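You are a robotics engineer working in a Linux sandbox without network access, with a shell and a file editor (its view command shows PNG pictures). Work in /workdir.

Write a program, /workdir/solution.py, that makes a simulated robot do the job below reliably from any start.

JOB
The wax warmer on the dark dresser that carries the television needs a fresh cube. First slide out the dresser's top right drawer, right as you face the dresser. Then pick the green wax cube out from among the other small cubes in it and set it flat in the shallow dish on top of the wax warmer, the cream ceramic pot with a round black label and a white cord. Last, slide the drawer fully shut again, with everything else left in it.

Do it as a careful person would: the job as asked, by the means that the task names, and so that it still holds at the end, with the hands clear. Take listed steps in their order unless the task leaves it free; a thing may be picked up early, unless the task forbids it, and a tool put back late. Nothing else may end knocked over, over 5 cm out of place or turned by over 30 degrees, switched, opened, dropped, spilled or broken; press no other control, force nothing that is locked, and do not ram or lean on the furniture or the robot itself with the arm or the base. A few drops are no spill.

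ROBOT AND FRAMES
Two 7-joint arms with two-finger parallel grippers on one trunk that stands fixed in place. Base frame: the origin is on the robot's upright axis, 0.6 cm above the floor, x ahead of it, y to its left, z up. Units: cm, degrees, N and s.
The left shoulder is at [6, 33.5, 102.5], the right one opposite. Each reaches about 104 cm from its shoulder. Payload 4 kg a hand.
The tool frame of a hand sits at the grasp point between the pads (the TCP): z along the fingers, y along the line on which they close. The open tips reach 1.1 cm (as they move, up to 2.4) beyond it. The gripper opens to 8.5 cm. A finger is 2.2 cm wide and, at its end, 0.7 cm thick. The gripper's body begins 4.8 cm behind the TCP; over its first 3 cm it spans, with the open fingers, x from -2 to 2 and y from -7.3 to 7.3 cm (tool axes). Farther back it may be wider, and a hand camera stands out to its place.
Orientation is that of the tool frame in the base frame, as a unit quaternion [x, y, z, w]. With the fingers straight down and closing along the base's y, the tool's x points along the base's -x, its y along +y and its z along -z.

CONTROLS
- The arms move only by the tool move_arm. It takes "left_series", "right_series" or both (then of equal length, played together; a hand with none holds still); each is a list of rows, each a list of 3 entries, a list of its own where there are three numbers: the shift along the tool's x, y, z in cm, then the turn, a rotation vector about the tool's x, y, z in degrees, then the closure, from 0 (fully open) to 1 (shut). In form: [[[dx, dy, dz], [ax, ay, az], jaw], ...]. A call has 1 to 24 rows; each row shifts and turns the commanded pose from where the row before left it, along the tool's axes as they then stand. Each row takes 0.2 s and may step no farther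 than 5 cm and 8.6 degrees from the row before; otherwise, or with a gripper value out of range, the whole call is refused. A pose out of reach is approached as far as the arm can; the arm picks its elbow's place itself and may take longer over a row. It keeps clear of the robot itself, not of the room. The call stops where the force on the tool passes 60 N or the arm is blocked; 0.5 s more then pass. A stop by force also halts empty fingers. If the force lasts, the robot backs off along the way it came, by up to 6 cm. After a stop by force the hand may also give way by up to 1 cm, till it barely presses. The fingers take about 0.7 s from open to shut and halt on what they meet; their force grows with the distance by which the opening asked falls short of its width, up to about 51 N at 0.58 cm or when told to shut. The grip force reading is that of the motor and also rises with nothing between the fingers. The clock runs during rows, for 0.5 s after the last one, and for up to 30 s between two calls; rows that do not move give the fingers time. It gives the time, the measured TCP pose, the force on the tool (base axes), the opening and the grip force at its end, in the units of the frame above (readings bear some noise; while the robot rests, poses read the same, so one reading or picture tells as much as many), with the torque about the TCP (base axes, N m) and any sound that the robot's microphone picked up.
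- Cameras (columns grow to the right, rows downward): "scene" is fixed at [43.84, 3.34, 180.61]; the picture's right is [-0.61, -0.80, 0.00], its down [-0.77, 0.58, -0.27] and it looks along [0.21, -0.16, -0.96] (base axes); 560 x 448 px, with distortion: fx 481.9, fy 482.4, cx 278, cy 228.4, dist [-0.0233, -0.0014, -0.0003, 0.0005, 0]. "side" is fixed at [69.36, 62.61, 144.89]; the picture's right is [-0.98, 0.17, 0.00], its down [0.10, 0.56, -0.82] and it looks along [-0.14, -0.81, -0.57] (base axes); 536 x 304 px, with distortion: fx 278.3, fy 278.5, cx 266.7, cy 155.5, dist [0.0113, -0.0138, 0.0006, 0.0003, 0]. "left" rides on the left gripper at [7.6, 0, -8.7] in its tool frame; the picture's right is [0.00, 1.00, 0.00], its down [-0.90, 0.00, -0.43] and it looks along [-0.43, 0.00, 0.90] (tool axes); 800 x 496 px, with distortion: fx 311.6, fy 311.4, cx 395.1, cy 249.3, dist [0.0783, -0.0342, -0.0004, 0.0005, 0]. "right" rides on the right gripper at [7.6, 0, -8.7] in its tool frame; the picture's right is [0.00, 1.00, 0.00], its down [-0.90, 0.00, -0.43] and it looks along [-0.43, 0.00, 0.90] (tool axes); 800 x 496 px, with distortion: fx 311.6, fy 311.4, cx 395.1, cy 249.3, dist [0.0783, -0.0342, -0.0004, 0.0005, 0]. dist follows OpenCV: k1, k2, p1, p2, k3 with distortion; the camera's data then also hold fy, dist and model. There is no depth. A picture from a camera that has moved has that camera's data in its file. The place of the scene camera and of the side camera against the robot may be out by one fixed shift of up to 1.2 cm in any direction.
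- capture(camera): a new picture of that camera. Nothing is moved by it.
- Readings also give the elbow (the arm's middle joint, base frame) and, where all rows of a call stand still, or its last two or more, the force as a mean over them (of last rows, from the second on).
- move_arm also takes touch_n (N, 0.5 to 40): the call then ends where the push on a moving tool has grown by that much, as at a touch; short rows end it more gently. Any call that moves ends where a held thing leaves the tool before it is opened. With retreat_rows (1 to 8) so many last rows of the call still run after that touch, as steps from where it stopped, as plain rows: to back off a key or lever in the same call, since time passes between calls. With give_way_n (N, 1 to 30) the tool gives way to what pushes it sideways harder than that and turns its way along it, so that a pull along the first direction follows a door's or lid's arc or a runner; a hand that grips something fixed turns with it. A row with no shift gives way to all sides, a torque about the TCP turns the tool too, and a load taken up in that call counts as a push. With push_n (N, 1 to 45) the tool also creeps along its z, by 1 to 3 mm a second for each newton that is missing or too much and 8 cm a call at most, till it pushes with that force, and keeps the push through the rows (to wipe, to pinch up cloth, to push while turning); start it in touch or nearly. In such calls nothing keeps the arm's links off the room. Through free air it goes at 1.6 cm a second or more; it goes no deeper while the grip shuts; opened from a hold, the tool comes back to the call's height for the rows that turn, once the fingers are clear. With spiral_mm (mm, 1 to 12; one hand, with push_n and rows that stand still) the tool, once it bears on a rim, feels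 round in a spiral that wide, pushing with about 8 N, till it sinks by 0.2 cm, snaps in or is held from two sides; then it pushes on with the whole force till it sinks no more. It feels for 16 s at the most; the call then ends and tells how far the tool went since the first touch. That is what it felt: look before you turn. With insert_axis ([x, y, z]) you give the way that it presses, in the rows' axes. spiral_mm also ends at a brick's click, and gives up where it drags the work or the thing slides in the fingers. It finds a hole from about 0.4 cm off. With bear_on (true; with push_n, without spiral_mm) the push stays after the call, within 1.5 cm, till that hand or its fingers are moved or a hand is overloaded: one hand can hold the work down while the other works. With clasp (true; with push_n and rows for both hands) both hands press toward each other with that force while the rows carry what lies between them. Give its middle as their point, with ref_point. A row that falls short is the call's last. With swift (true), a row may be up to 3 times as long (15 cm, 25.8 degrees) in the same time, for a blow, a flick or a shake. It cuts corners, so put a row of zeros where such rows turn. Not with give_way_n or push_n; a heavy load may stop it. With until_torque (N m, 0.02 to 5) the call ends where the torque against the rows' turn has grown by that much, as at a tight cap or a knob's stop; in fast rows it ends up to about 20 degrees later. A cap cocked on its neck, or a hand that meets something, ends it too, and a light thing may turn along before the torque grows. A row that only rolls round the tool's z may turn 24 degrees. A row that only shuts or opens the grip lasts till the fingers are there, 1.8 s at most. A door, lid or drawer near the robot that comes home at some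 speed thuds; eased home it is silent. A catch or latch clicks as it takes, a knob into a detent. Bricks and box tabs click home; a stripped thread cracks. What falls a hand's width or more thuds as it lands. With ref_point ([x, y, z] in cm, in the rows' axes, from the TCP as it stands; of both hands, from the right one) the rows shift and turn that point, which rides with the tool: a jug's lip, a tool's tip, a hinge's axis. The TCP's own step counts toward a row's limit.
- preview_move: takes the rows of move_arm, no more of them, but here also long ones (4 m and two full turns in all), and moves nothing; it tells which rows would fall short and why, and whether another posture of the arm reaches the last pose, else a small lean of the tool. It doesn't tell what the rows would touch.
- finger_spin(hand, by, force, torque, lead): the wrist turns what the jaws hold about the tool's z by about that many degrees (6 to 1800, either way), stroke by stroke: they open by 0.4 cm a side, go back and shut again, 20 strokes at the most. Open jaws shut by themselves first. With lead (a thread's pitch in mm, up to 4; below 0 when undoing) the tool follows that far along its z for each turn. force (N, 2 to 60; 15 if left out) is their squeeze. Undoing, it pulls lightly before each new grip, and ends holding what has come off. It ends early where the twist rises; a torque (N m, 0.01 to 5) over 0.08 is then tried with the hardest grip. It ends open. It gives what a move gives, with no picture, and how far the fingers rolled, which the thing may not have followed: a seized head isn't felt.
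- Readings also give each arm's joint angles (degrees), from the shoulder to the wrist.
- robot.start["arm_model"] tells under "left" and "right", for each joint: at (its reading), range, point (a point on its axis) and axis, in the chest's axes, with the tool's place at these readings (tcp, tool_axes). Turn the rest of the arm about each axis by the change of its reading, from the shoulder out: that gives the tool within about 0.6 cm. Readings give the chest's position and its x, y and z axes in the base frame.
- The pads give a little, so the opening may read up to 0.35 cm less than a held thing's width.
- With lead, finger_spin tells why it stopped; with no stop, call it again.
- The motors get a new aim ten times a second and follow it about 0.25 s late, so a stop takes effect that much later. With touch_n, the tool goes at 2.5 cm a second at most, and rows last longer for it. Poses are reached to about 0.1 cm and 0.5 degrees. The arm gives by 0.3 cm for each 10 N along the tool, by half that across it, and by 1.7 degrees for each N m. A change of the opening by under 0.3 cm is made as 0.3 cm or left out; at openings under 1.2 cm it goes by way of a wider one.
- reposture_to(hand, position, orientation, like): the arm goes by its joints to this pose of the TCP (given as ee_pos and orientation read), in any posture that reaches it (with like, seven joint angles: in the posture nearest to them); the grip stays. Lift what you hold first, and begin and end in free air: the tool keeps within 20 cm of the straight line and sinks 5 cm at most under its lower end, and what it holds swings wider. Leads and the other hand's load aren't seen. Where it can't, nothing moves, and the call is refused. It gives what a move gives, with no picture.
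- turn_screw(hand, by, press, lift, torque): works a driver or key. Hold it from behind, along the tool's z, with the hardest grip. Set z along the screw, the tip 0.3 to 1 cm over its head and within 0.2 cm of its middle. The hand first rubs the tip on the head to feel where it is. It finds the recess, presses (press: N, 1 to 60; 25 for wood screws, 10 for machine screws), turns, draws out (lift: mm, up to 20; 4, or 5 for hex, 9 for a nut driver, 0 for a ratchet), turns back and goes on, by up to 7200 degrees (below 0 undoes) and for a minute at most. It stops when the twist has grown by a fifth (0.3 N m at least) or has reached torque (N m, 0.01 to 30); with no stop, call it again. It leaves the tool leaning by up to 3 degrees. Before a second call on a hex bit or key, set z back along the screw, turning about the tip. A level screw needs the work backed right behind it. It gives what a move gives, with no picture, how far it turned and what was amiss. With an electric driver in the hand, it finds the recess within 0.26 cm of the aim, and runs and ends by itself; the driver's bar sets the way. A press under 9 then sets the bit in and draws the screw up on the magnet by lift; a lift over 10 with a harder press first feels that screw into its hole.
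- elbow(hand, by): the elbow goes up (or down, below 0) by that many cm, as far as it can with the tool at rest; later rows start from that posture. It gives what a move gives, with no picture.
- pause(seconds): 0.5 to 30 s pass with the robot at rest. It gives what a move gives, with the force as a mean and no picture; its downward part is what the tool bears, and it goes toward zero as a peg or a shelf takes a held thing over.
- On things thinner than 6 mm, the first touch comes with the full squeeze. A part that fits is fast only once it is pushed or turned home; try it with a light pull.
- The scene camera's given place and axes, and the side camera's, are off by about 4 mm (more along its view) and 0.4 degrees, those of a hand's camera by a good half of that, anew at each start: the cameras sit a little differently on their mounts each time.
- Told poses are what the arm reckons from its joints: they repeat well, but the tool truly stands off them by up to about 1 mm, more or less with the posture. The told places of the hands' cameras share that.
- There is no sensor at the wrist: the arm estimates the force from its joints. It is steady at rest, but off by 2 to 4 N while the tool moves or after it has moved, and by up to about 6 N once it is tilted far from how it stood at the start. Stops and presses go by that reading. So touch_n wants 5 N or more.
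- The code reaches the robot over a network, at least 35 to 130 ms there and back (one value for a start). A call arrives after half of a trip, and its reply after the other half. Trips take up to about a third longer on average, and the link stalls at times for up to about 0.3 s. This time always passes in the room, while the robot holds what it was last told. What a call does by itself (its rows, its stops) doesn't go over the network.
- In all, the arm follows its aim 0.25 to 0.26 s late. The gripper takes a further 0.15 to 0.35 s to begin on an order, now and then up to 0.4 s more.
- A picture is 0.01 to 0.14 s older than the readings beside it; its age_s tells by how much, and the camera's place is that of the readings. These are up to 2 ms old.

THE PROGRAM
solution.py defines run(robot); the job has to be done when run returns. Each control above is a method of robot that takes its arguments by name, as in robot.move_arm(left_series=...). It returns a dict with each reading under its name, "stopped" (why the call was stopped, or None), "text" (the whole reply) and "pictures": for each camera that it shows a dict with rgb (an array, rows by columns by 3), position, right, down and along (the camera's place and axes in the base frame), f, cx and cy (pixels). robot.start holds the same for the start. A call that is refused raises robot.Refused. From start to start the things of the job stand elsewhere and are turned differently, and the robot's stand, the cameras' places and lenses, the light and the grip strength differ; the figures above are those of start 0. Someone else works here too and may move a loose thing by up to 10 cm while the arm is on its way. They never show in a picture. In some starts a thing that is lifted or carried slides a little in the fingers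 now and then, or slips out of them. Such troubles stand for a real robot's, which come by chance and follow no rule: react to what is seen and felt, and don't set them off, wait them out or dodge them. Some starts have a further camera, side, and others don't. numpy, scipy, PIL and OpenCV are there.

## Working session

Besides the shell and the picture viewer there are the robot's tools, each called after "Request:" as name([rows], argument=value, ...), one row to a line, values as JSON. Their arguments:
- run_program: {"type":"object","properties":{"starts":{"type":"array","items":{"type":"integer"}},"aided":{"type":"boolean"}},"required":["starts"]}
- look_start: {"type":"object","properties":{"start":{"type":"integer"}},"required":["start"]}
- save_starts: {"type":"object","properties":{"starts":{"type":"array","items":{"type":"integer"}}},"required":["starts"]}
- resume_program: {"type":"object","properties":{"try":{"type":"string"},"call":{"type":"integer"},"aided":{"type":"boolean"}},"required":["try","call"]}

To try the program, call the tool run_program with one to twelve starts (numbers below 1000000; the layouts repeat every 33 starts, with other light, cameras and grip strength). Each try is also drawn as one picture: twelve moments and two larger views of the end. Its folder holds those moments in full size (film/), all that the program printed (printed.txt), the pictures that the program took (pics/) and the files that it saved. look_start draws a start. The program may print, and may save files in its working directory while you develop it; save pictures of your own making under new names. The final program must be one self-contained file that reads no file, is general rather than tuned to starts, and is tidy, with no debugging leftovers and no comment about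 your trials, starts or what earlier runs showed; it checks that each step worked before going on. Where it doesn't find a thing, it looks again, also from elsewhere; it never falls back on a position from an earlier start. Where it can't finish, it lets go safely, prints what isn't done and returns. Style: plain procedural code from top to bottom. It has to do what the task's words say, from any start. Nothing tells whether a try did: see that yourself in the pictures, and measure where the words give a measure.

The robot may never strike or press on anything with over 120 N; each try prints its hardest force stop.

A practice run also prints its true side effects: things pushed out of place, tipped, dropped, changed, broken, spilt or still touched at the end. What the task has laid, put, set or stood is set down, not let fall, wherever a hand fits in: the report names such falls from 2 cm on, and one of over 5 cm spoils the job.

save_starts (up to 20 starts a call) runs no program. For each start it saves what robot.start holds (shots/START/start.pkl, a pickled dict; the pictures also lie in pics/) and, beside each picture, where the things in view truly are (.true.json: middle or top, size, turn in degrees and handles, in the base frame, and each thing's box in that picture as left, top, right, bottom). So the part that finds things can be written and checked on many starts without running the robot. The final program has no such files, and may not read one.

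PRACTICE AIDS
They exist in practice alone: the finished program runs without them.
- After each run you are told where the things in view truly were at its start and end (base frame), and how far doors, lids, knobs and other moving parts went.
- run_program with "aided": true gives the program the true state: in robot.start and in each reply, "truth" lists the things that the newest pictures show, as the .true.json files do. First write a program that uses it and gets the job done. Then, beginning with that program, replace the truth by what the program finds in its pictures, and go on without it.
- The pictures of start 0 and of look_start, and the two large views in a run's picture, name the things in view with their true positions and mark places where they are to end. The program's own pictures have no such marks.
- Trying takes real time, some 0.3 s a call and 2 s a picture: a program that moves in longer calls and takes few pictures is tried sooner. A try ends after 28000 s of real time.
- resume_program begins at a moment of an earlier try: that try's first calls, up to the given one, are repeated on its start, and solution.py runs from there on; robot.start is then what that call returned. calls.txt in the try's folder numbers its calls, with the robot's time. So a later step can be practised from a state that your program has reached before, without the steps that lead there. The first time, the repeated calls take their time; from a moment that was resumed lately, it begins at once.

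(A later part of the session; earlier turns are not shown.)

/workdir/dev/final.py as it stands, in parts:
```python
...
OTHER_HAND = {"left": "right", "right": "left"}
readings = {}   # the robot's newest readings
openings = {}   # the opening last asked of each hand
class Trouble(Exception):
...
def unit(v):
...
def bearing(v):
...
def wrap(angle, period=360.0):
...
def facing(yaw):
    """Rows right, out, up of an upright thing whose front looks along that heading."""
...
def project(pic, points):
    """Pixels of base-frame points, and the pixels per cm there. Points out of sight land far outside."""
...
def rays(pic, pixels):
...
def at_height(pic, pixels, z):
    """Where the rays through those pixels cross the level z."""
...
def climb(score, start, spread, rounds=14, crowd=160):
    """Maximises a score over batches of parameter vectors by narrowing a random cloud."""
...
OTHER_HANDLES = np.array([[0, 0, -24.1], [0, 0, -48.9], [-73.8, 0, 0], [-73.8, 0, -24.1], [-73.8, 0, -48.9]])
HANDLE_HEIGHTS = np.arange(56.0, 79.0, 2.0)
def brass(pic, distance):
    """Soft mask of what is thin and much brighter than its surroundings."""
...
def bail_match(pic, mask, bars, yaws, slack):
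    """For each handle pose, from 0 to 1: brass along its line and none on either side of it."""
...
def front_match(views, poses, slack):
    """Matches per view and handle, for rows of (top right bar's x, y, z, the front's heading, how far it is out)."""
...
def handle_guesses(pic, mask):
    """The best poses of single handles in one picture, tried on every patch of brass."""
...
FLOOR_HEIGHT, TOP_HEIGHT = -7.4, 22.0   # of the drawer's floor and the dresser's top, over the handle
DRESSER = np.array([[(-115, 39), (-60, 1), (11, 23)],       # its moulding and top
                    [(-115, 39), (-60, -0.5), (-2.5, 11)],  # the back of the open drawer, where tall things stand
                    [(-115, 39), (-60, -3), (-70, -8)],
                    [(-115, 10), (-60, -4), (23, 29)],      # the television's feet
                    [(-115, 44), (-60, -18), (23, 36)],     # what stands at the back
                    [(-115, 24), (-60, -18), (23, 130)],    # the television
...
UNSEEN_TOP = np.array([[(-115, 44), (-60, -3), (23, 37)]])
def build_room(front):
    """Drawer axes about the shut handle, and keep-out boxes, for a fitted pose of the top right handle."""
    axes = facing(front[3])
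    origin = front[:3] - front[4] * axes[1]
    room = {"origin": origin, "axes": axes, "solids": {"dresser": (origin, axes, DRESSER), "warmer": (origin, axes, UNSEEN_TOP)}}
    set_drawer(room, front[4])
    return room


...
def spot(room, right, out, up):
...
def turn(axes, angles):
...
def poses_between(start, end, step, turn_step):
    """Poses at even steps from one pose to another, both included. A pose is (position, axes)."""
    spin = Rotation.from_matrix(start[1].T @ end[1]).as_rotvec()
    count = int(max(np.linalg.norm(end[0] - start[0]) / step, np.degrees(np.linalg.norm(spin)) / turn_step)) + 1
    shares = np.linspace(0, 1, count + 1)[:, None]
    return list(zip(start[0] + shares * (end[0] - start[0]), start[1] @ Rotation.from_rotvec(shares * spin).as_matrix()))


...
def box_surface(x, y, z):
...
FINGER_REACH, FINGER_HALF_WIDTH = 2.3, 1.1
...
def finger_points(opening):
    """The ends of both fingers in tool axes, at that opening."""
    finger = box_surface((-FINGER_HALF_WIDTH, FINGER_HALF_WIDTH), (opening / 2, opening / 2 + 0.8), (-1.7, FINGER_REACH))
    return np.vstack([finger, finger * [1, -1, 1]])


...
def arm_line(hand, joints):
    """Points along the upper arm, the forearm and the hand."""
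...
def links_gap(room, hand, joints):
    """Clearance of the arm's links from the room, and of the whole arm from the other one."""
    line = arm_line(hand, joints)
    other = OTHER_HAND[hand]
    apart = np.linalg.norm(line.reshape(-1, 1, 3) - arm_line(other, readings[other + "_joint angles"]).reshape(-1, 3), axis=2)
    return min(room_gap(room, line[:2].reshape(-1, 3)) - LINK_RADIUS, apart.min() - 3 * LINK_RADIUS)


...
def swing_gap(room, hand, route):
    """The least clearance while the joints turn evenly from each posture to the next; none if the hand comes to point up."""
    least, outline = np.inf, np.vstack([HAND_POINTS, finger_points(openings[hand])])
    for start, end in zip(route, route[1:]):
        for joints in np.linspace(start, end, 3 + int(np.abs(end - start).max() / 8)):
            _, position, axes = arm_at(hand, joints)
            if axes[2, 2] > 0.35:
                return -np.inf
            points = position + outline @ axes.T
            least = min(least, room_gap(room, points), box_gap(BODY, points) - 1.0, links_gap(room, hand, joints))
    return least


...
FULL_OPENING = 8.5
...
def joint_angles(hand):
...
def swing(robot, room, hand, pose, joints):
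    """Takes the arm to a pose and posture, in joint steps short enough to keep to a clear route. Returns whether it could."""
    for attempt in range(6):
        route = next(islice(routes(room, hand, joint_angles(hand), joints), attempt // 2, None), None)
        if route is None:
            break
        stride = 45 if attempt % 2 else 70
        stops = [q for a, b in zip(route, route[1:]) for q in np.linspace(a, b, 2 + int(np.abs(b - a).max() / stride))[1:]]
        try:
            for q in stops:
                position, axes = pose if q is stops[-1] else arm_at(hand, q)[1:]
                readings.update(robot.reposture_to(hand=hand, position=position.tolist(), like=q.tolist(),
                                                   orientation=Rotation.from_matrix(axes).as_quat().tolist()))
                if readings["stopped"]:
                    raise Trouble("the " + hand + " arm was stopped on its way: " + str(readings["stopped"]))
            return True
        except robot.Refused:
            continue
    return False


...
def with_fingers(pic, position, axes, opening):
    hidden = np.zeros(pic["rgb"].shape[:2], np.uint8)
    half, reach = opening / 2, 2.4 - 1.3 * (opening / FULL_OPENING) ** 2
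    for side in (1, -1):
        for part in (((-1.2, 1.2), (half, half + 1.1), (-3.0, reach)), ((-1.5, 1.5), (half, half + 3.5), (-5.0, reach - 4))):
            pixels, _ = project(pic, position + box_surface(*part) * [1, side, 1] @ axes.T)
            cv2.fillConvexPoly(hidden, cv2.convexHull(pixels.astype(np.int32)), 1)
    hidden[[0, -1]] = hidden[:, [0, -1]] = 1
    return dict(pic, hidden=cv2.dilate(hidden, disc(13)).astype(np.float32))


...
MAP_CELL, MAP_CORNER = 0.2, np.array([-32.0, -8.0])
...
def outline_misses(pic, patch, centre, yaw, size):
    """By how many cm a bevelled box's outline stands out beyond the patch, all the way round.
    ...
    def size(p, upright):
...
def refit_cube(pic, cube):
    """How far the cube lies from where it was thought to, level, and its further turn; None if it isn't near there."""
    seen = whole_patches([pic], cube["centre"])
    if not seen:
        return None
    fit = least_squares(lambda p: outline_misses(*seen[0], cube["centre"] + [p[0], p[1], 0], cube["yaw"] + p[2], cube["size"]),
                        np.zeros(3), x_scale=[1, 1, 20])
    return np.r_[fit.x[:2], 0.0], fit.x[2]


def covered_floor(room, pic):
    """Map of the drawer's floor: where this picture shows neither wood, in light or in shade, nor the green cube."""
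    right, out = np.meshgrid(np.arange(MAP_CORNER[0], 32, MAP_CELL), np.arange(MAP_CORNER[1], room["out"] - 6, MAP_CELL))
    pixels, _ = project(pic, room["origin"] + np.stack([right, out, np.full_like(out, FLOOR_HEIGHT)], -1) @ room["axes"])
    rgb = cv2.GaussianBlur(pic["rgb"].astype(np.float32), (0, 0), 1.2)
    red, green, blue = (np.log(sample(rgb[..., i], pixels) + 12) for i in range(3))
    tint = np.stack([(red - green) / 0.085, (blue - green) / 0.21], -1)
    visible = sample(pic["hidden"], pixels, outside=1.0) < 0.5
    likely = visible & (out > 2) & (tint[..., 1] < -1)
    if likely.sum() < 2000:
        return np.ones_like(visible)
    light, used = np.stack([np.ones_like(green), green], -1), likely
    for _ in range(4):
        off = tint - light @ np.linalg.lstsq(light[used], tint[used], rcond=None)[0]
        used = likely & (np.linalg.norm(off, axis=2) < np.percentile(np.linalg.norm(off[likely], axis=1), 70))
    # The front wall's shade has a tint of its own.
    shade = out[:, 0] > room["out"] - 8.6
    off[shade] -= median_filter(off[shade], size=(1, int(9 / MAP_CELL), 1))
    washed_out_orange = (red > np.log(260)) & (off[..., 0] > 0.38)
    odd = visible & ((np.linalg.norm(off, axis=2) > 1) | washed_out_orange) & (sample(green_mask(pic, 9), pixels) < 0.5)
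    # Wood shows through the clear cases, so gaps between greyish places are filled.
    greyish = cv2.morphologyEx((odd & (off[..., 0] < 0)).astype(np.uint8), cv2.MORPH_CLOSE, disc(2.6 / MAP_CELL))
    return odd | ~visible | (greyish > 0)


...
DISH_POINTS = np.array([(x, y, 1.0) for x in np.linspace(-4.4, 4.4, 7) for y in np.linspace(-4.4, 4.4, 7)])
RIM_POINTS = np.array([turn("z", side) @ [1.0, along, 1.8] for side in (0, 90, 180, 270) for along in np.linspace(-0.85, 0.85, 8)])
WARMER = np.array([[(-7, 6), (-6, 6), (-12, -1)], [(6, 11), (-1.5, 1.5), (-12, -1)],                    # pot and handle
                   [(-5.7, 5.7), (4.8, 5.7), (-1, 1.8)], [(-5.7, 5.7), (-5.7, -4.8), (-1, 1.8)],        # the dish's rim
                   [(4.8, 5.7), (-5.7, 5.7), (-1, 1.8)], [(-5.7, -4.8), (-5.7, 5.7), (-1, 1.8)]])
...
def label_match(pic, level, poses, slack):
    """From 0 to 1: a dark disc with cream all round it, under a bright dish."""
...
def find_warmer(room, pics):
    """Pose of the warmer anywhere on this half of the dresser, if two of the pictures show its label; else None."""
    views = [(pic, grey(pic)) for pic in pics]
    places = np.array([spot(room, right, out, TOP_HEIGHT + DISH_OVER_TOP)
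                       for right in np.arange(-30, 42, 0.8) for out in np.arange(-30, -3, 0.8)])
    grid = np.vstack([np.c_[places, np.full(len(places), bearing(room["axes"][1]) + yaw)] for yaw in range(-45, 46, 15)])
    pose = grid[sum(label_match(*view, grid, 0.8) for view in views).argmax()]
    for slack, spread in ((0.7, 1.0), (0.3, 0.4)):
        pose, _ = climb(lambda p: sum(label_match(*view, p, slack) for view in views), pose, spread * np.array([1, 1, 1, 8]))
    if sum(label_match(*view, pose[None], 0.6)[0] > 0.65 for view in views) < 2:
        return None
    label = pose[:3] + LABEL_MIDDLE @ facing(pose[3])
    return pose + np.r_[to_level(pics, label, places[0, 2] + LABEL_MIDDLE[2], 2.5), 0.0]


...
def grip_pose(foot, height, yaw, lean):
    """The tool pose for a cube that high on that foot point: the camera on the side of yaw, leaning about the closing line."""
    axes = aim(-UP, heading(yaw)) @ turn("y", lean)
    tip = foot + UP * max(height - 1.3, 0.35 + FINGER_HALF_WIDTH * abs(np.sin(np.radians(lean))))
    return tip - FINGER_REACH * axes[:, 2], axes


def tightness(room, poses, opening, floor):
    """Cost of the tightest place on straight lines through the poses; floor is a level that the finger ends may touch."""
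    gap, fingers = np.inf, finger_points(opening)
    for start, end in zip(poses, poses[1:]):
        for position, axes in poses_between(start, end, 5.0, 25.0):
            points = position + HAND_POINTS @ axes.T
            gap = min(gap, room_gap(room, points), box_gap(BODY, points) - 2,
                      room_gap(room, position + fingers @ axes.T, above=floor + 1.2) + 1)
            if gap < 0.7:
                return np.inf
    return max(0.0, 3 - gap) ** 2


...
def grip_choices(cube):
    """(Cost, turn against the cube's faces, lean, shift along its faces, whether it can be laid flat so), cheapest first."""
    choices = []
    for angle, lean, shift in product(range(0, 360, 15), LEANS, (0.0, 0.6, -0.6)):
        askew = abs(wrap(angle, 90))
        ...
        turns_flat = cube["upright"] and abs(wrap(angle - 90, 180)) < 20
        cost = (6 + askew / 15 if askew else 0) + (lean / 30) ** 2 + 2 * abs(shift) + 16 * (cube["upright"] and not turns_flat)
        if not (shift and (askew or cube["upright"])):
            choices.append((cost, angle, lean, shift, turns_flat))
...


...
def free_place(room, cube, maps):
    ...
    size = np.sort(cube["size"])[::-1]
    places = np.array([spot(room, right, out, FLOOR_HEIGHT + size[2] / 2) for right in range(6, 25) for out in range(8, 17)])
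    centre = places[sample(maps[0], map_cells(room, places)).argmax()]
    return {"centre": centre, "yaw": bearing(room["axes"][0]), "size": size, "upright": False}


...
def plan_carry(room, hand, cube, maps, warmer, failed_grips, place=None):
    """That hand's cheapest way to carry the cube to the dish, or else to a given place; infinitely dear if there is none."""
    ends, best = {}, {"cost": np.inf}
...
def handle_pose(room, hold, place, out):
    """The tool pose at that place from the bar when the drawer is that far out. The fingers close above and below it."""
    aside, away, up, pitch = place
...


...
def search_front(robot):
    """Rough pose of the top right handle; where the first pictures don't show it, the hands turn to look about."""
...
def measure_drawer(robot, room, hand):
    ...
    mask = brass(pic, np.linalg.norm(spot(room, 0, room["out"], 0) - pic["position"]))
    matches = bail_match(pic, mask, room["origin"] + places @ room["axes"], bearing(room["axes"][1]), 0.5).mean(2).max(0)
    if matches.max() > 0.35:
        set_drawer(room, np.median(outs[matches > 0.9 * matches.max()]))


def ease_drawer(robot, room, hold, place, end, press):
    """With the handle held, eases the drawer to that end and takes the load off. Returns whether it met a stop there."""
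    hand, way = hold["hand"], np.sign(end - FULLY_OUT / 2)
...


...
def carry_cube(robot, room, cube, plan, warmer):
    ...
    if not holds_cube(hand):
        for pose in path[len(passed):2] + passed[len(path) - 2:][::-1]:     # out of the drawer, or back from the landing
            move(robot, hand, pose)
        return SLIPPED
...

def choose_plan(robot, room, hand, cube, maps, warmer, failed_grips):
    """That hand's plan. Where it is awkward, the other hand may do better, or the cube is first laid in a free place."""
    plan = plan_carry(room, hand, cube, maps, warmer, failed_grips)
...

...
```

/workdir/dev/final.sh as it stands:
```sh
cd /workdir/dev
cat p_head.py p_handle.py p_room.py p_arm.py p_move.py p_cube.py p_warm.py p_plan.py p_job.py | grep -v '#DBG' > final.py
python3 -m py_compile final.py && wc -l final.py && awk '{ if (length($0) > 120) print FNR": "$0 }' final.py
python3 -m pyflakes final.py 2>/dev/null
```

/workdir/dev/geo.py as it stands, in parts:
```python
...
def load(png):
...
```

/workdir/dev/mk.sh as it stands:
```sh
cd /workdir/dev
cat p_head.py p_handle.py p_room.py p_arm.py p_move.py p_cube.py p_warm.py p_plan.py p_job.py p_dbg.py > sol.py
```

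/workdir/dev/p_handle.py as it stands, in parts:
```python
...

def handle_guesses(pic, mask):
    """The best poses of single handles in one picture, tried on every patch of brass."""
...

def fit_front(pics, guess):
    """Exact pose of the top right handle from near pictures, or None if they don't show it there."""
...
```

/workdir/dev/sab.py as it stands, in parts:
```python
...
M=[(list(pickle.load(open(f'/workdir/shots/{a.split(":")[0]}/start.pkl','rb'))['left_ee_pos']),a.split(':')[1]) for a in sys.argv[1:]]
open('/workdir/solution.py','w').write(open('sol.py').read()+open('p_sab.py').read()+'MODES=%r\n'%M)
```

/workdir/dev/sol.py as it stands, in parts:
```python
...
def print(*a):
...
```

View /tmp/a.png

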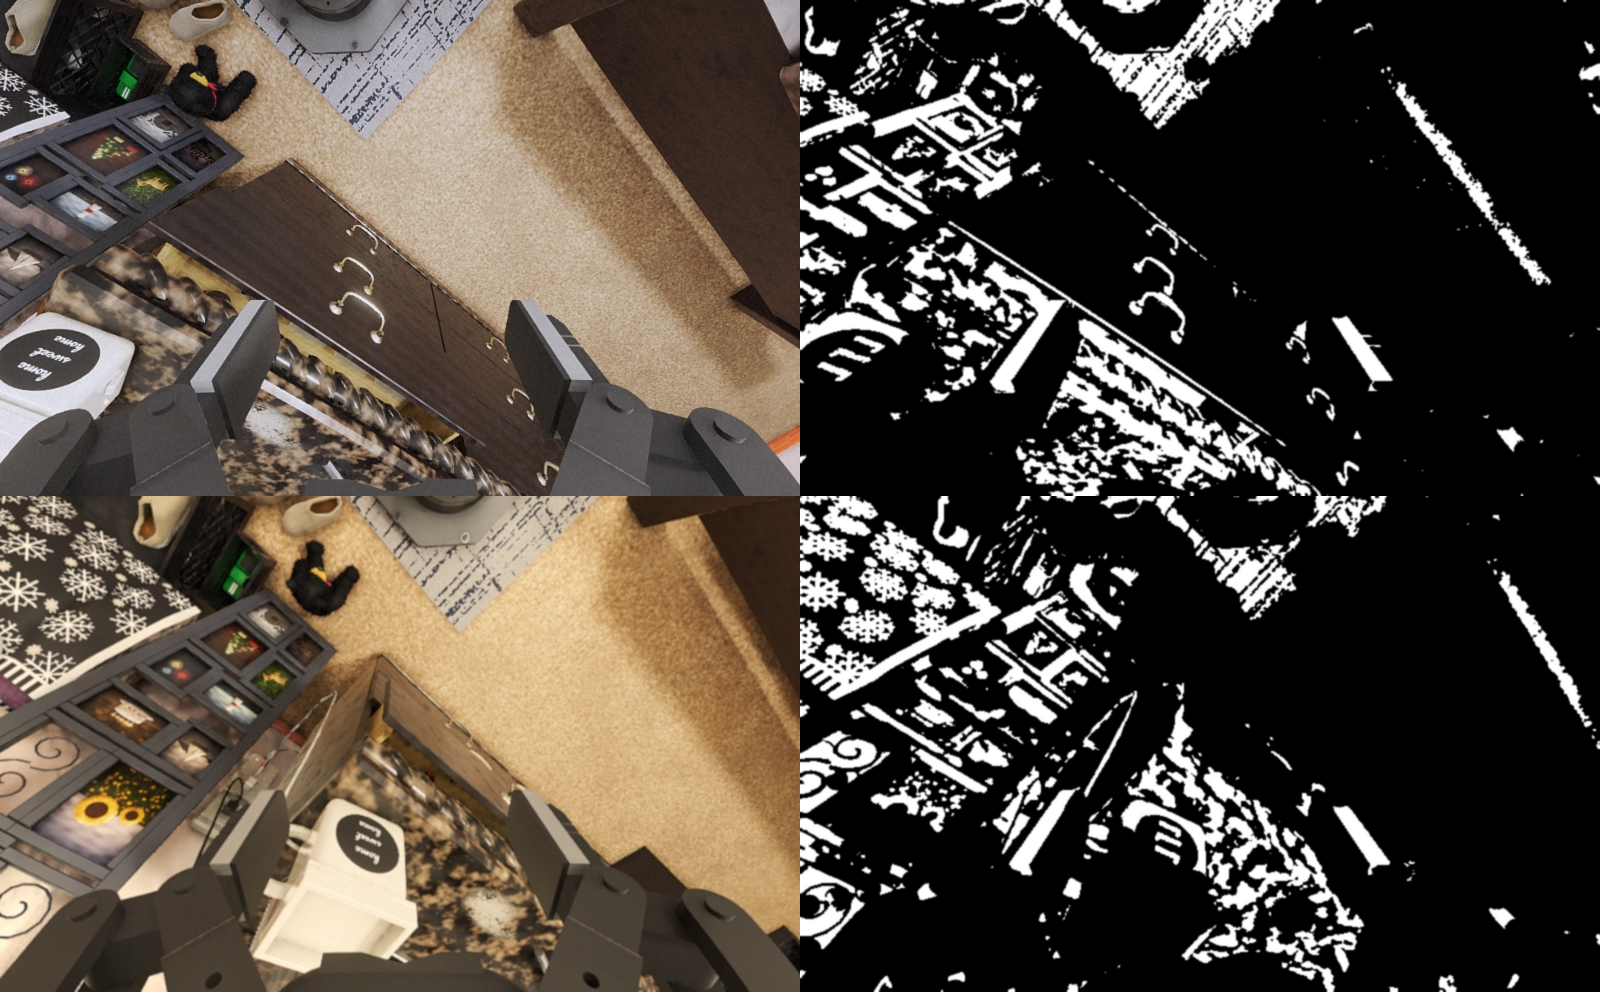

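```bash
cd /workdir/dev; mkdir -p old/v6; cp p_*.py old/v6/; python3 - <<'E'
s=open('p_handle.py').read()
a=s.index('def handle_guesses'); b=s.index('def fit_front')
print(s[a:b])
E
```

```text
def handle_guesses(pic, mask):
    """The best poses of single handles in one picture, tried on every patch of brass."""
    count, _, stats, centres = cv2.connectedComponentsWithStats((mask > 0.25).astype(np.uint8))
    guesses = []
    for i in range(1, count):
        if not (60 < stats[i, 4] < 4000 and 18 < stats[i, 2:4].max() < 160) or rays(pic, centres[i])[2] > -0.1:
            continue
        middles = at_height(pic, centres[i], HANDLE_HEIGHTS + 2.0)
        yaws = bearing(pic["position"] - middles[0]) + np.arange(-84.0, 85.0, 8.0)
        bars = middles[:, None] - np.array([0, -1.4, 2.0]) @ facing(yaws)
        scores = bail_match(pic, mask, bars, yaws, 0.7)
        row, column = np.unravel_index(scores.argmax(), scores.shape)
        guesses.append((scores.max(), np.r_[bars[row, column], yaws[column]]))
    return [guess for _, guess in sorted(guesses, key=lambda g: -g[0])[:8]]


def find_front(pics):
    """Rough pose of the top right handle from pictures taken anywhere, or None."""
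    views = [(pic, brass(pic, 65.0)) for pic in pics]
    best, most = None, 0.0
    for view in views:
        for guess in handle_guesses(*view):
            guess, score = climb(lambda p: bail_match(*view, p[:, :3], p[:, 3], 0.5), guess, [1, 1, 2, 6], 10)
            if score < 0.55:
                continue
            ray = unit(guess[:3] - view[0]["position"])
            grid = np.array([np.r_[guess[:3] + ray * far, guess[3] + yaw, out] for far in np.arange(-6, 6.1, 1.0)
                             for yaw in (-6, -3, 0, 3, 6) for out in np.arange(0, 15, 0.7)])
            guess = grid[front_match([view], grid, 0.7).sum((0, 2)).argmax()]
            guess, score = climb(lambda p: front_match(views, p, 0.5).sum((0, 2)), guess, [0.5, 0.5, 0.7, 2, 0.5])
            handles_seen = (front_match(views, guess[None], 0.5).max(0)[0] > 0.4).sum()
            if score > most and handles_seen >= 2 and HANDLE_HEIGHTS[0] < guess[2] < HANDLE_HEIGHTS[-1]:
                best, most = guess, score
    return best
```

```bash
cd /workdir/dev; python3 - <<'E'
s=open('p_handle.py').read()
a=s.index('def handle_guesses'); b=s.index('def fit_front')
new='''def handle_guesses(pic, mask):
    """The best poses of single handles in one picture, tried all over every patch of brass, as two may run together."""
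    count, _, stats, centres = cv2.connectedComponentsWithStats((mask > 0.25).astype(np.uint8))
    guesses = []
    for i in range(1, count):
        if not (60 < stats[i, 4] < 4000 and 18 < stats[i, 2:4].max() < 160) or rays(pic, centres[i])[2] > -0.2:
            continue
        pixels = centres[i] + stats[i, 2:4] * list(product((0.0, -0.2, 0.2), repeat=2))
        middles = at_height(pic, pixels[:, None], HANDLE_HEIGHTS + 2.0).reshape(-1, 3)
        yaws = bearing(pic["position"] - middles[0]) + np.arange(-84.0, 85.0, 8.0)
        bars = middles[:, None] - np.array([0, -1.4, 2.0]) @ facing(yaws)
        scores = bail_match(pic, mask, bars, yaws, 0.7)
        row, column = np.unravel_index(scores.argmax(), scores.shape)
        guesses.append((scores.max(), np.r_[bars[row, column], yaws[column]]))
    return [guess for _, guess in sorted(guesses, key=lambda g: -g[0])[:10]]


def front_guesses(pic, mask):
    """Yields poses of the top right handle, taking each clear handle for that one itself and for the top left one."""
    for guess in handle_guesses(pic, mask):
        guess, score = climb(lambda p: bail_match(pic, mask, p[:, :3], p[:, 3], 0.5), guess, [1, 1, 2, 6], 10)
        if score < 0.55:
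            continue
        ray = unit(guess[:3] - pic["position"])
        itself = np.array([np.r_[guess[:3] + ray * far, guess[3] + yaw, out] for far in range(-6, 7)
                           for yaw in range(-6, 7, 2) for out in np.arange(0, 15, 0.7)])
        beside = itself.copy()
        beside[:, None, :3] += (itself[:, 4, None, None] * [0, 1, 0] - OTHER_HANDLES[2]) @ facing(itself[:, 3])
        for grid in (itself, beside):
            yield grid[front_match([(pic, mask)], grid, 0.7).sum((0, 2)).argmax()]


def find_front(pics):
    """Rough pose of the top right handle from pictures taken anywhere, or None."""
    views = [(pic, brass(pic, 65.0)) for pic in pics]
    best, most = None, 0.0
    for view in views:
        for guess in front_guesses(*view):
            guess, score = climb(lambda p: front_match(views, p, 0.5).sum((0, 2)), guess, [0.5, 0.5, 0.7, 2, 0.5])
            handles_seen = (front_match(views, guess[None], 0.5).max(0)[0] > 0.4).sum()
            if score > most and handles_seen >= 2 and HANDLE_HEIGHTS[0] < guess[2] < HANDLE_HEIGHTS[-1]:
                best, most = guess, score
    return best


'''
open('p_handle.py','w').write(s[:a]+new+s[b:])
E
sh final.sh >/dev/null
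cat > t35.py <<'E'
import pickle, json, glob, sys, time, cv2
import numpy as np
from multiprocessing import Pool
import final as S
mode=sys.argv[1]
def one(n):
    st = pickle.load(open(f'../shots/{n}/start.pkl','rb'))
    tr=None
    for f in glob.glob(f'../shots/{n}/pics/*.true.json'):
        for t in json.load(open(f))['things']:
            if t['name']=='top right dresser drawer': tr=t
    t0=time.process_time()
    pics=[st['pictures'][h] for h in ('left','right')]
    if mode=='hide':
        for p in pics:
            px,sc=S.project(p,np.array(tr['handles'][0])+[0,0,2])
            p['rgb']=p['rgb'].copy(); cv2.circle(p['rgb'],tuple(int(v) for v in px),int(7*sc),(60,45,40),-1)
    if mode=='right': pics=pics[1:]
    fr = S.find_front(pics)
    if fr is None: return f'{n} NONE'
    yaw=S.bearing(tr['axis'])
    d=S.facing(yaw)@(fr[:3]-np.array(tr['handles'][0]))
    views=[(p,S.brass(p,65.)) for p in pics]
    m=S.front_match(views,fr[None],0.5)[:,0]
    return f"{n} d={np.round(d,1)} yaw {S.wrap(fr[3]-yaw):.1f} out {fr[4]:.1f} vs {tr['now']} sc {m.sum():.1f} {np.round(m.max(0),1)} {time.process_time()-t0:.1f}s"
with Pool(4) as p:
    for r in p.map(one, list(range(26))+list(range(330,350))): print(r)
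E
OMP_NUM_THREADS=1 python3 t35.py plain;  OMP_NUM_THREADS=1 python3 t35.py hide
```

```text
0 d=[0.5 0.9 1.7] yaw -0.3 out 4.1 vs 3.83 sc 5.4 [0.8 0.9 0.7 0.1 0.9 0.8] 2.0s
1 d=[0.6 0.6 0.9] yaw 0.2 out 5.4 vs 5.37 sc 6.4 [0.9 0.9 0.8 0.8 0.8 0.6] 2.8s
2 d=[-0.1  0.5  0.7] yaw 0.0 out 2.8 vs 2.82 sc 4.6 [0.9 0.9 0.4 0.7 0.7 0.7] 2.3s
3 d=[0.7 0.5 0.8] yaw -0.1 out 0.0 vs 0.0 sc 5.9 [0.9 0.9 0.6 0.9 0.8 0.7] 2.1s
4 d=[0.9 0.7 1.1] yaw -0.4 out 2.7 vs 2.67 sc 5.2 [0.9 0.9 0.6 0.8 0.7 0.5] 1.8s
5 d=[0.3 0.4 0.7] yaw -0.6 out -0.0 vs 0.0 sc 5.3 [0.9 0.9 0.8 0.  0.8 0.7] 1.7s
6 d=[0.4 0.7 1.4] yaw -0.3 out 0.1 vs 0.0 sc 6.4 [0.9 0.9 0.7 0.9 0.8 0.8] 2.5s
7 d=[0.3 0.3 1.4] yaw 0.1 out 3.8 vs 3.54 sc 5.9 [0.9 0.9 0.8 0.7 0.8 0.7] 2.7s
8 d=[ 0.4  0.1 -0. ] yaw -0.2 out 2.5 vs 2.56 sc 4.3 [0.9 0.9 0.6 0.  0.7 0.2] 2.1s
9 d=[0.5 0.6 0.8] yaw -0.2 out 0.2 vs 0.0 sc 4.3 [0.9 0.9 0.7 0.4 0.3 0.3] 1.7s
10 d=[0.5 0.8 0.9] yaw 0.0 out 0.0 vs 0.0 sc 6.5 [0.9 0.9 0.7 0.6 0.9 0.6] 1.9s
11 d=[0.4 0.2 0.3] yaw 0.2 out 4.1 vs 4.01 sc 5.8 [0.9 0.8 0.6 0.8 0.8 0.7] 2.1s
12 d=[0.4 0.7 0.8] yaw 0.3 out 0.1 vs 0.0 sc 4.9 [0.9 0.8 0.7 0.  0.3 0.3] 1.4s
13 d=[0.1 0.2 0.7] yaw -0.4 out 0.1 vs 0.0 sc 6.5 [0.9 0.9 0.6 0.8 0.8 0.7] 1.9s
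14 d=[ 0.4  0.1 -0.2] yaw 0.2 out 3.9 vs 3.81 sc 5.2 [0.9 0.9 0.6 0.7 0.8 0.7] 2.4s
15 d=[0.2 0.1 0.4] yaw 0.2 out -0.1 vs 0.0 sc 5.4 [0.9 0.9 0.8 0.7 0.7 0.7] 2.7s
16 d=[0.7 0.5 1.1] yaw -0.0 out 5.8 vs 5.58 sc 6.6 [0.9 0.9 0.8 0.8 0.9 0.8] 2.6s
17 d=[1.  0.7 0.6] yaw 0.1 out 3.6 vs 3.56 sc 5.3 [0.9 0.8 0.7 0.2 0.8 0.6] 1.9s
18 d=[0.9 0.6 1.3] yaw -0.5 out 0.3 vs 0.0 sc 5.2 [0.9 0.8 0.6 0.2 0.7 0.6] 2.8s
19 d=[-0.1  0.7  0.8] yaw 0.4 out 0.2 vs 0.0 sc 5.5 [0.9 0.9 0.8 0.6 0.8 0.8] 2.9s
20 d=[0.8 0.6 0.7] yaw -0.4 out 4.3 vs 4.23 sc 5.1 [1.  0.9 0.6 0.3 0.8 0.6] 2.3s
21 d=[0.8 0.6 1.9] yaw 0.1 out 4.4 vs 4.26 sc 3.6 [0.9 0.8 0.6 0.  0.3 0.1] 1.8s
22 d=[0.9 0.8 1.7] yaw 0.1 out 2.8 vs 2.65 sc 6.2 [0.9 0.8 0.7 0.9 0.8 0.7] 2.4s
23 d=[0.1 0.  0. ] yaw 0.3 out -0.1 vs 0.0 sc 6.3 [0.9 0.9 0.7 0.6 0.8 0.7] 2.4s
24 d=[0.4 0.6 1. ] yaw 0.2 out -0.0 vs 0.0 sc 5.8 [0.9 0.9 0.8 0.3 0.5 0.4] 2.2s
25 d=[0.7 0.9 1. ] yaw -0.5 out 4.2 vs 4.14 sc 6.1 [0.9 0.8 0.7 0.6 0.8 0.8] 2.6s
330 d=[0.2 0.4 1. ] yaw -0.0 out 4.1 vs 3.83 sc 4.7 [0.9 0.9 0.8 0.  0.8 0.8] 1.9s
331 d=[0.4 0.3 0.9] yaw -0.0 out 5.5 vs 5.37 sc 5.8 [0.9 0.9 0.8 0.4 0.8 0.7] 1.6s
332 d=[0.3 0.5 0.6] yaw -0.4 out 3.0 vs 2.82 sc 5.2 [0.9 0.8 0.6 0.5 0.8 0.7] 2.1s
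333 d=[0.5 0.9 1.5] yaw 0.0 out 0.0 vs 0.0 sc 6.1 [0.9 0.9 0.7 0.6 0.8 0.7] 1.9s
334 d=[0.6 1.2 1.7] yaw -0.2 out 3.2 vs 2.67 sc 4.2 [0.8 0.8 0.6 0.1 0.4 0.3] 1.9s
335 d=[0.9 0.1 0.9] yaw -0.3 out 0.1 vs 0.0 sc 5.7 [0.9 0.8 0.8 0.5 0.8 0.7] 2.6s
336 d=[0.6 0.4 0.8] yaw -0.2 out 0.1 vs 0.0 sc 4.7 [0.9 0.9 0.7 0.3 0.6 0.3] 2.2s
337 d=[0.5 0.2 0.5] yaw 0.2 out 3.7 vs 3.54 sc 6.4 [0.9 0.9 0.7 0.7 0.8 0.7] 2.3s
338 d=[ 0.7 -0.1  0. ] yaw -0.3 out 2.5 vs 2.56 sc 4.4 [1.  0.9 0.8 0.  0.6 0.1] 2.0s
339 d=[0.3 0.4 0.4] yaw 0.5 out -0.2 vs 0.0 sc 3.8 [1.  0.9 0.8 0.  0.5 0. ] 1.4s
340 d=[0.3 0.6 0.4] yaw 0.4 out -0.1 vs 0.0 sc 7.1 [0.9 0.9 0.7 0.5 0.9 0.5] 1.7s
341 d=[0.8 0.3 1.3] yaw -0.5 out 4.8 vs 4.01 sc 4.7 [0.8 0.9 0.6 0.1 0.8 0.7] 1.9s
342 d=[0.3 0.2 1.1] yaw -0.1 out 0.2 vs 0.0 sc 5.6 [0.9 0.8 0.7 0.  0.5 0.6] 2.4s
343 d=[0.2 0.5 0.9] yaw -0.1 out 0.2 vs 0.0 sc 6.4 [0.9 0.9 0.7 0.7 0.8 0.7] 2.6s
344 d=[0.1 0.9 0.8] yaw -0.2 out 4.0 vs 3.81 sc 5.3 [0.8 0.9 0.7 0.9 0.8 0.7] 2.6s
345 d=[0.6 0.2 0.6] yaw 0.3 out 0.1 vs 0.0 sc 6.7 [0.9 0.8 0.7 0.8 0.8 0.8] 2.3s
346 d=[0.7 0.4 0.9] yaw 0.1 out 5.6 vs 5.58 sc 4.8 [0.9 0.9 0.6 0.5 0.7 0.6] 2.0s
347 d=[0.1 1.2 0.4] yaw 0.3 out 3.5 vs 3.56 sc 5.0 [0.9 0.9 0.7 0.9 0.8 0.7] 2.0s
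348 d=[0.2 0.4 0.5] yaw 0.4 out -0.0 vs 0.0 sc 6.5 [0.9 0.9 0.8 0.9 0.7 0.7] 2.3s
349 d=[0.3 0.8 0.6] yaw -0.1 out -0.1 vs 0.0 sc 6.0 [0.8 0.9 0.5 0.9 0.8 0.6] 2.8s
0 NONE
1 d=[-0.6 -5.3 -0.1] yaw 2.4 out 2.8 vs 5.37 sc 2.5 [0.  0.  0.2 0.8 0.8 0.6] 2.2s
2 d=[-0.  -0.1  0.9] yaw -0.2 out 1.8 vs 2.82 sc 3.5 [0.1 0.8 0.6 0.7 0.8 0.7] 2.1s
3 d=[ 0.6 11.9  0.8] yaw -0.1 out 11.4 vs 0.0 sc 4.8 [0.1 0.9 0.6 0.9 0.8 0.7] 1.9s
4 d=[ 1.  -0.1  1. ] yaw -0.4 out 1.9 vs 2.67 sc 4.0 [0.1 0.8 0.6 0.9 0.7 0.6] 1.8s
5 NONE
6 d=[ 0.3 13.   1.5] yaw -0.4 out 12.4 vs 0.0 sc 5.0 [0.1 0.9 0.7 0.9 0.8 0.8] 2.2s
7 d=[ -0.8 -10.4   0.9] yaw 3.2 out -2.5 vs 3.54 sc 2.4 [0.  0.  0.1 0.7 0.8 0.7] 2.1s
8 NONE
9 NONE
10 d=[0.3 9.  0.7] yaw 0.0 out 8.3 vs 0.0 sc 5.1 [0.3 0.8 0.7 0.6 0.8 0.6] 1.4s
11 d=[-2.3 -7.6 -1.6] yaw 3.8 out 2.0 vs 4.01 sc 1.8 [0.  0.  0.  0.6 0.7 0.4] 1.6s
12 NONE
13 NONE
14 d=[ 0.6 -4.5 -0.1] yaw 0.0 out -0.8 vs 3.81 sc 4.0 [0.  0.8 0.6 0.6 0.8 0.7] 1.9s
15 d=[ 0.2 14.   0.8] yaw 0.1 out 13.7 vs 0.0 sc 4.3 [0.1 0.9 0.8 0.7 0.8 0.7] 2.5s
16 d=[-5.5 15.2 -0.9] yaw -9.4 out 9.7 vs 5.58 sc 1.9 [0.1 0.3 0.  0.5 0.6 0.4] 2.2s
17 NONE
18 NONE
19 d=[-0.   9.8  0.9] yaw 0.3 out 9.2 vs 0.0 sc 4.2 [0.  0.9 0.8 0.6 0.8 0.8] 2.1s
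20 d=[ 66.1 -20.3  10.8] yaw 14.2 out 4.1 vs 4.23 sc 1.1 [0.5 0.2 0.  0.  0.  0.4] 1.9s
21 NONE
22 d=[ 0.9 -0.5  1.6] yaw 0.1 out 1.5 vs 2.65 sc 4.6 [0.1 0.8 0.6 0.9 0.8 0.7] 1.9s
23 NONE
24 NONE
25 d=[-0.8 -5.5 -0.5] yaw 3.2 out 3.1 vs 4.14 sc 2.2 [0.  0.  0.  0.7 0.8 0.7] 2.3s
330 NONE
331 NONE
332 NONE
333 NONE
334 d=[ 66.2 -28.8   3.6] yaw 0.4 out 12.4 vs 2.67 sc 1.3 [0.6 0.  0.2 0.  0.5 0. ] 1.5s
335 d=[ 65.8 -84.1 -10.6] yaw 87.6 out 12.9 vs 0.0 sc 1.3 [0.5 0.1 0.  0.6 0.  0.1] 1.9s
336 NONE
337 d=[0.6 8.7 0.5] yaw 0.2 out 12.2 vs 3.54 sc 4.7 [0.1 0.9 0.7 0.7 0.8 0.7] 1.7s
338 d=[ 40.2 -18.5   5.9] yaw -81.9 out 0.6 vs 2.56 sc 1.5 [0.6 0.4 0.3 0.  0.  0. ] 1.7s
339 NONE
340 d=[0.4 8.7 0.4] yaw 0.3 out 8.0 vs 0.0 sc 5.5 [0.3 0.8 0.7 0.5 0.9 0.5] 1.2s
341 NONE
342 NONE
343 NONE
344 d=[-0.  -0.3  0.6] yaw 2.4 out 6.3 vs 3.81 sc 2.6 [0.1 0.  0.1 0.9 0.8 0.7] 2.1s
345 d=[ 0.8 12.7  1. ] yaw 0.3 out 12.3 vs 0.0 sc 5.0 [0.  0.8 0.7 0.8 0.8 0.8] 1.8s
346 NONE
347 d=[ 0.2 10.1  0.4] yaw 0.3 out 12.4 vs 3.56 sc 4.1 [0.1 0.9 0.7 0.9 0.8 0.7] 1.7s
348 d=[0.4 8.8 0.7] yaw 0.4 out 8.4 vs 0.0 sc 4.9 [0.1 0.9 0.7 0.9 0.8 0.7] 1.7s
349 d=[0.3 7.5 0.6] yaw -0.1 out 6.6 vs 0.0 sc 4.7 [0.2 0.9 0.5 0.9 0.8 0.7] 2.2s
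```

```bash
cd /workdir/dev; python3 - <<'E'
s=open('p_handle.py').read()
a=s.index('def find_front'); b=s.index('def fit_front')
new='''def find_front(pics):
    """Rough pose of the top right handle from pictures taken anywhere; None unless it shows, with others about it."""
    views = [(pic, brass(pic, 65.0)) for pic in pics]
    fits = [climb(lambda p: front_match(views, p, 0.5).sum((0, 2)), guess, [0.5, 0.5, 0.7, 2, 0.5])
            for view in views for guess in front_guesses(*view)]
    fits = [fit for fit in fits if HANDLE_HEIGHTS[0] < fit[0][2] < HANDLE_HEIGHTS[-1]]
    if not fits:
        return None
    pose, _ = max(fits, key=lambda fit: fit[1])
    matches = front_match(views, pose[None], 0.5).max(0)[0]
    return pose if matches[0] > 0.65 and matches.sum() > 2.0 else None


'''
open('p_handle.py','w').write(s[:a]+new+s[b:])
E
sh final.sh >/dev/null
OMP_NUM_THREADS=1 python3 t35.py plain | grep -c NONE;  OMP_NUM_THREADS=1 python3 t35.py hide | grep -v NONE;  echo; OMP_NUM_THREADS=1 python3 t35.py right | grep -v NONE
```

```text
0

10 d=[0.6 0.8 1.1] yaw 0.4 out 0.0 vs 0.0 sc 2.2 [0.9 0.7 0.3 0.  0.  0.3] 0.7s
341 d=[-0.2  0.2 -0.2] yaw 0.1 out 4.1 vs 4.01 sc 2.4 [0.9 0.8 0.3 0.4 0.  0. ] 0.8s
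```

```bash
cd /workdir/dev; cp final.py ../solution.py; cat >> ../solution.py <<'E'


def run(robot):
    global find_front
    readings.update(robot.start)
    openings.update(left=FULL_OPENING, right=FULL_OPENING)
    real = find_front
    def fake(pics):
        print(len(pics), None if (f := real(pics[2:] or pics)) is None else np.round(f, 1), readings.get("stopped"))
        return None
    find_front = fake
    try:
        search_front(robot)
    except Trouble as t:
        print(t)
    raise SystemError("test only")
E
```

```text
(no output)
```

Request:
run_program(starts=[346,9], aided=true)

```text
start 346: the program crashed; ended at 35 s after 24 calls; force stops 0; side effects: none; picture: runs/026_start346/film.png
truly, at the start (base frame, cm): top right dresser drawer middle [86.0, 0.8, 66.0], slid to 5.58 (shut 0.0, open 28.9); wax warmer dish top [65.1, -21.7, 101.1], turned -121.0 degrees; wax warmer middle [63.8, -23.9, 96.0], turned -121.0 degrees; wax warmer switch middle [66.2, -15.9, 93.0], turned to -12.0 degrees (shut -12.0, open 12.0); jar candle middle [76.3, -28.8, 94.8], turned -133.0 degrees
truly, at the end (base frame, cm): top right dresser drawer middle [86.0, 0.8, 66.0], slid to 5.58 (shut 0.0, open 28.9); wax warmer dish top [65.1, -21.7, 101.1], turned -121.0 degrees; wax warmer middle [63.8, -23.9, 96.0], turned -121.0 degrees; jar candle middle [76.3, -28.8, 94.8], turned -133.0 degrees
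truly, parts that move: top right dresser drawer slides from 0 (shut) to 289 (open) mm: 55.8 at the start, 55.8 to 55.8 on the way, 55.8 at the end; wax warmer switch turns from -12 (shut) to 12 (open) degrees: -12 at the start, -12 to -12 on the way, -12 at the end; television power button slides from 0 (shut) to 2 (open) mm: -0 at the start, -0 to -0 on the way, -0 at the end
2 [ 73.1  11.9  67.5 137.1   5.6] None
3 [ 73.   11.8  67.1 137.1   5.7] None
3 [  73.2   11.7   67.6 -222.9    5.7] None
3 [ 72.9  12.1  67.1 137.2   5.5] None
3 None None
3 [  73.2   12.2   67.1 -223.     5.8] None
3 None None
3 None None
3 None None
the dresser's top right drawer is not to be seen
Traceback (most recent call last):
  File "solution.py", line 1290, in run
    raise SystemError("test only")
SystemError: test only

start 9: the program crashed; ended at 37 s after 24 calls; force stops 0; side effects: none; picture: runs/026_start9/film.png
truly, at the start (base frame, cm): top right dresser drawer middle [89.6, 0.1, 66.3], slid to 0.0 (shut 0.0, open 28.9); wax warmer dish top [65.9, -20.2, 101.4], turned -117.0 degrees; wax warmer middle [64.8, -22.4, 96.3], turned -117.0 degrees; wax warmer switch middle [66.7, -14.3, 93.3], turned to -12.0 degrees (shut -12.0, open 12.0); jar candle middle [77.5, -26.5, 94.8], turned -129.0 degrees
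truly, at the end (base frame, cm): top right dresser drawer middle [89.6, 0.1, 66.3], slid to 0.0 (shut 0.0, open 28.9); wax warmer dish top [65.9, -20.2, 101.4], turned -117.0 degrees; wax warmer middle [64.8, -22.4, 96.3], turned -117.0 degrees; wax warmer switch middle [66.7, -14.3, 93.3], turned to -12.0 degrees (shut -12.0, open 12.0); jar candle middle [77.5, -26.5, 94.8], turned -129.0 degrees
truly, parts that move: top right dresser drawer slides from 0 (shut) to 289 (open) mm: 0 at the start, 0 to 0 on the way, 0 at the end; wax warmer switch turns from -12 (shut) to 12 (open) degrees: -12 at the start, -12 to -12 on the way, -12 at the end; television power button slides from 0 (shut) to 2 (open) mm: -0 at the start, -0 to -0 on the way, -0 at the end
2 [ 76.1  10.6  67.7 140.5   0.2] None
3 [7.590e+01 1.060e+01 6.780e+01 1.406e+02 1.000e-01] None
3 [ 7.620e+01  1.040e+01  6.750e+01 -2.193e+02  1.000e-01] None
3 [7.620e+01 1.060e+01 6.780e+01 1.406e+02 1.000e-01] None
3 [ 75.7  10.6  67.6 140.5  -0. ] None
3 [ 7.650e+01  1.050e+01  6.720e+01 -2.194e+02  1.000e-01] None
3 None None
3 None None
3 None None
the dresser's top right drawer is not to be seen
Traceback (most recent call last):
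  File "solution.py", line 1290, in run
    raise SystemError("test only")
SystemError: test only
```

```bash
cd /workdir/dev; cat > wrapl.py <<'E'
import glob
files={f:open(f).read() for f in glob.glob('p_*.py') if f not in('p_dbg.py','p_sab.py')}
def rep(a,b):
    hits=[f for f,s in files.items() if a in s]
    assert len(hits)==1 and files[hits[0]].count(a)==1,(a,hits)
    files[hits[0]]=files[hits[0]].replace(a,b)
rep('''    room = {"origin": origin, "axes": axes, "solids": {"dresser": (origin, axes, DRESSER), "warmer": (origin, axes, UNSEEN_TOP)}}
''','''    solids = {"dresser": (origin, axes, DRESSER), "warmer": (origin, axes, UNSEEN_TOP)}
    room = {"origin": origin, "axes": axes, "solids": solids}
''')
rep('''    return list(zip(start[0] + shares * (end[0] - start[0]), start[1] @ Rotation.from_rotvec(shares * spin).as_matrix()))
''','''    positions = start[0] + shares * (end[0] - start[0])
    return list(zip(positions, start[1] @ Rotation.from_rotvec(shares * spin).as_matrix()))
''')
rep('''    finger = box_surface((-FINGER_HALF_WIDTH, FINGER_HALF_WIDTH), (opening / 2, opening / 2 + 0.8), (-1.7, FINGER_REACH))
''','''    pad = opening / 2
    finger = box_surface((-FINGER_HALF_WIDTH, FINGER_HALF_WIDTH), (pad, pad + 0.8), (-1.7, FINGER_REACH))
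''')
rep('''    line = arm_line(hand, joints)
    other = OTHER_HAND[hand]
    apart = np.linalg.norm(line.reshape(-1, 1, 3) - arm_line(other, readings[other + "_joint angles"]).reshape(-1, 3), axis=2)
''','''    other = OTHER_HAND[hand]
    line, other_line = arm_line(hand, joints), arm_line(other, joint_angles(other))
    apart = np.linalg.norm(line.reshape(-1, 1, 3) - other_line.reshape(-1, 3), axis=2)
''')
rep('''"""The least clearance while the joints turn evenly from each posture to the next; none if the hand comes to point up."""''',
    '''"""The least clearance as the joints turn evenly from each posture to the next; none if the hand points up."""''')
rep('''"""Takes the arm to a pose and posture, in joint steps short enough to keep to a clear route. Returns whether it could."""''',
    '''"""Takes the arm to a pose and posture, in short joint steps along a clear route. Returns whether it could."""''')
rep('''        stops = [q for a, b in zip(route, route[1:]) for q in np.linspace(a, b, 2 + int(np.abs(b - a).max() / stride))[1:]]
''','''        stops = [q for a, b in zip(route, route[1:])
                 for q in np.linspace(a, b, 2 + int(np.abs(b - a).max() / stride))[1:]]
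''')
rep('''        for part in (((-1.2, 1.2), (half, half + 1.1), (-3.0, reach)), ((-1.5, 1.5), (half, half + 3.5), (-5.0, reach - 4))):
''','''        for part in (((-1.2, 1.2), (half, half + 1.1), (-3.0, reach)),
                     ((-1.5, 1.5), (half, half + 3.5), (-5.0, reach - 4))):
''')
rep('''    fit = least_squares(lambda p: outline_misses(*seen[0], cube["centre"] + [p[0], p[1], 0], cube["yaw"] + p[2], cube["size"]),
                        np.zeros(3), x_scale=[1, 1, 20])
''','''
    def misses(p):
        return outline_misses(*seen[0], cube["centre"] + [p[0], p[1], 0], cube["yaw"] + p[2], cube["size"])

    fit = least_squares(misses, np.zeros(3), x_scale=[1, 1, 20])
''')
rep('''    right, out = np.meshgrid(np.arange(MAP_CORNER[0], 32, MAP_CELL), np.arange(MAP_CORNER[1], room["out"] - 6, MAP_CELL))
    pixels, _ = project(pic, room["origin"] + np.stack([right, out, np.full_like(out, FLOOR_HEIGHT)], -1) @ room["axes"])
''','''    right, out = np.meshgrid(np.arange(MAP_CORNER[0], 32, MAP_CELL),
                             np.arange(MAP_CORNER[1], room["out"] - 6, MAP_CELL))
    floor = np.stack([right, out, np.full_like(out, FLOOR_HEIGHT)], -1)
    pixels, _ = project(pic, room["origin"] + floor @ room["axes"])
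''')
rep('''RIM_POINTS = np.array([turn("z", side) @ [1.0, along, 1.8] for side in (0, 90, 180, 270) for along in np.linspace(-0.85, 0.85, 8)])
''','''RIM_POINTS = np.array([turn("z", side) @ [1.0, along, 1.8]
                       for side in (0, 90, 180, 270) for along in np.linspace(-0.85, 0.85, 8)])
''')
rep('''    grid = np.vstack([np.c_[places, np.full(len(places), bearing(room["axes"][1]) + yaw)] for yaw in range(-45, 46, 15)])
''','''    yaws = bearing(room["axes"][1]) + np.arange(-45, 46, 15)
    grid = np.vstack([np.c_[places, np.full(len(places), yaw)] for yaw in yaws])
''')
rep('''        pose, _ = climb(lambda p: sum(label_match(*view, p, slack) for view in views), pose, spread * np.array([1, 1, 1, 8]))
''','''        pose, _ = climb(lambda p: sum(label_match(*view, p, slack) for view in views), pose,
                        spread * np.array([1, 1, 1, 8]))
''')
rep('''"""The tool pose for a cube that high on that foot point: the camera on the side of yaw, leaning about the closing line."""''',
    '''"""The tool pose for a cube that high on that foot point: camera towards yaw, leaning about the closing line."""''')
rep('''"""Cost of the tightest place on straight lines through the poses; floor is a level that the finger ends may touch."""''',
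    '''"""Cost of the tightest place on straight lines through the poses; the finger ends may touch the level floor."""''')
rep('''"""(Cost, turn against the cube's faces, lean, shift along its faces, whether it can be laid flat so), cheapest first."""''',
    '''"""(Cost, turn against the cube's faces, lean, shift along them, whether it can be laid flat), cheapest first."""''')
rep('''        cost = (6 + askew / 15 if askew else 0) + (lean / 30) ** 2 + 2 * abs(shift) + 16 * (cube["upright"] and not turns_flat)
''','''        stays_upright = cube["upright"] and not turns_flat
        cost = (6 + askew / 15 if askew else 0) + (lean / 30) ** 2 + 2 * abs(shift) + 16 * stays_upright
''')
rep('''    places = np.array([spot(room, right, out, FLOOR_HEIGHT + size[2] / 2) for right in range(6, 25) for out in range(8, 17)])
''','''    places = np.array([spot(room, right, out, FLOOR_HEIGHT + size[2] / 2)
                       for right in range(6, 25) for out in range(8, 17)])
''')
rep('''"""That hand's cheapest way to carry the cube to the dish, or else to a given place; infinitely dear if there is none."""''',
    '''"""That hand's cheapest way to carry the cube to the dish or to a given place; infinitely dear if there is none."""''')
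rep('''"""The tool pose at that place from the bar when the drawer is that far out. The fingers close above and below it."""''',
    '''"""The tool pose at that place from the bar with the drawer that far out. The fingers close above and below it."""''')
rep('''    matches = bail_match(pic, mask, room["origin"] + places @ room["axes"], bearing(room["axes"][1]), 0.5).mean(2).max(0)
''','''    bars = room["origin"] + places @ room["axes"]
    matches = bail_match(pic, mask, bars, bearing(room["axes"][1]), 0.5).mean(2).max(0)
''')
rep('''"""With the handle held, eases the drawer to that end and takes the load off. Returns whether it met a stop there."""''',
    '''"""With the handle held, eases the drawer to that end and takes the load off. Returns whether it met a stop."""''')
rep('''        for pose in path[len(passed):2] + passed[len(path) - 2:][::-1]:     # out of the drawer, or back from the landing
''','''        # The empty hand goes on out of the drawer, or back from the landing.
        for pose in path[len(passed):2] + passed[len(path) - 2:][::-1]:
''')
rep('''"""That hand's plan. Where it is awkward, the other hand may do better, or the cube is first laid in a free place."""''',
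    '''"""That hand's plan. If it is awkward, the other hand may do better, or the cube is first laid in a free place."""''')
rep('''"""The best poses of single handles in one picture, tried all over every patch of brass, as two may run together."""''',
    '''"""The best poses of single handles in one picture, tried all over each patch of brass: two may run together."""''')
for f,s in files.items(): open(f,'w').write(s)
E
python3 wrapl.py; sh final.sh; cp final.py ../solution.py
```

```text
1291 final.py
```

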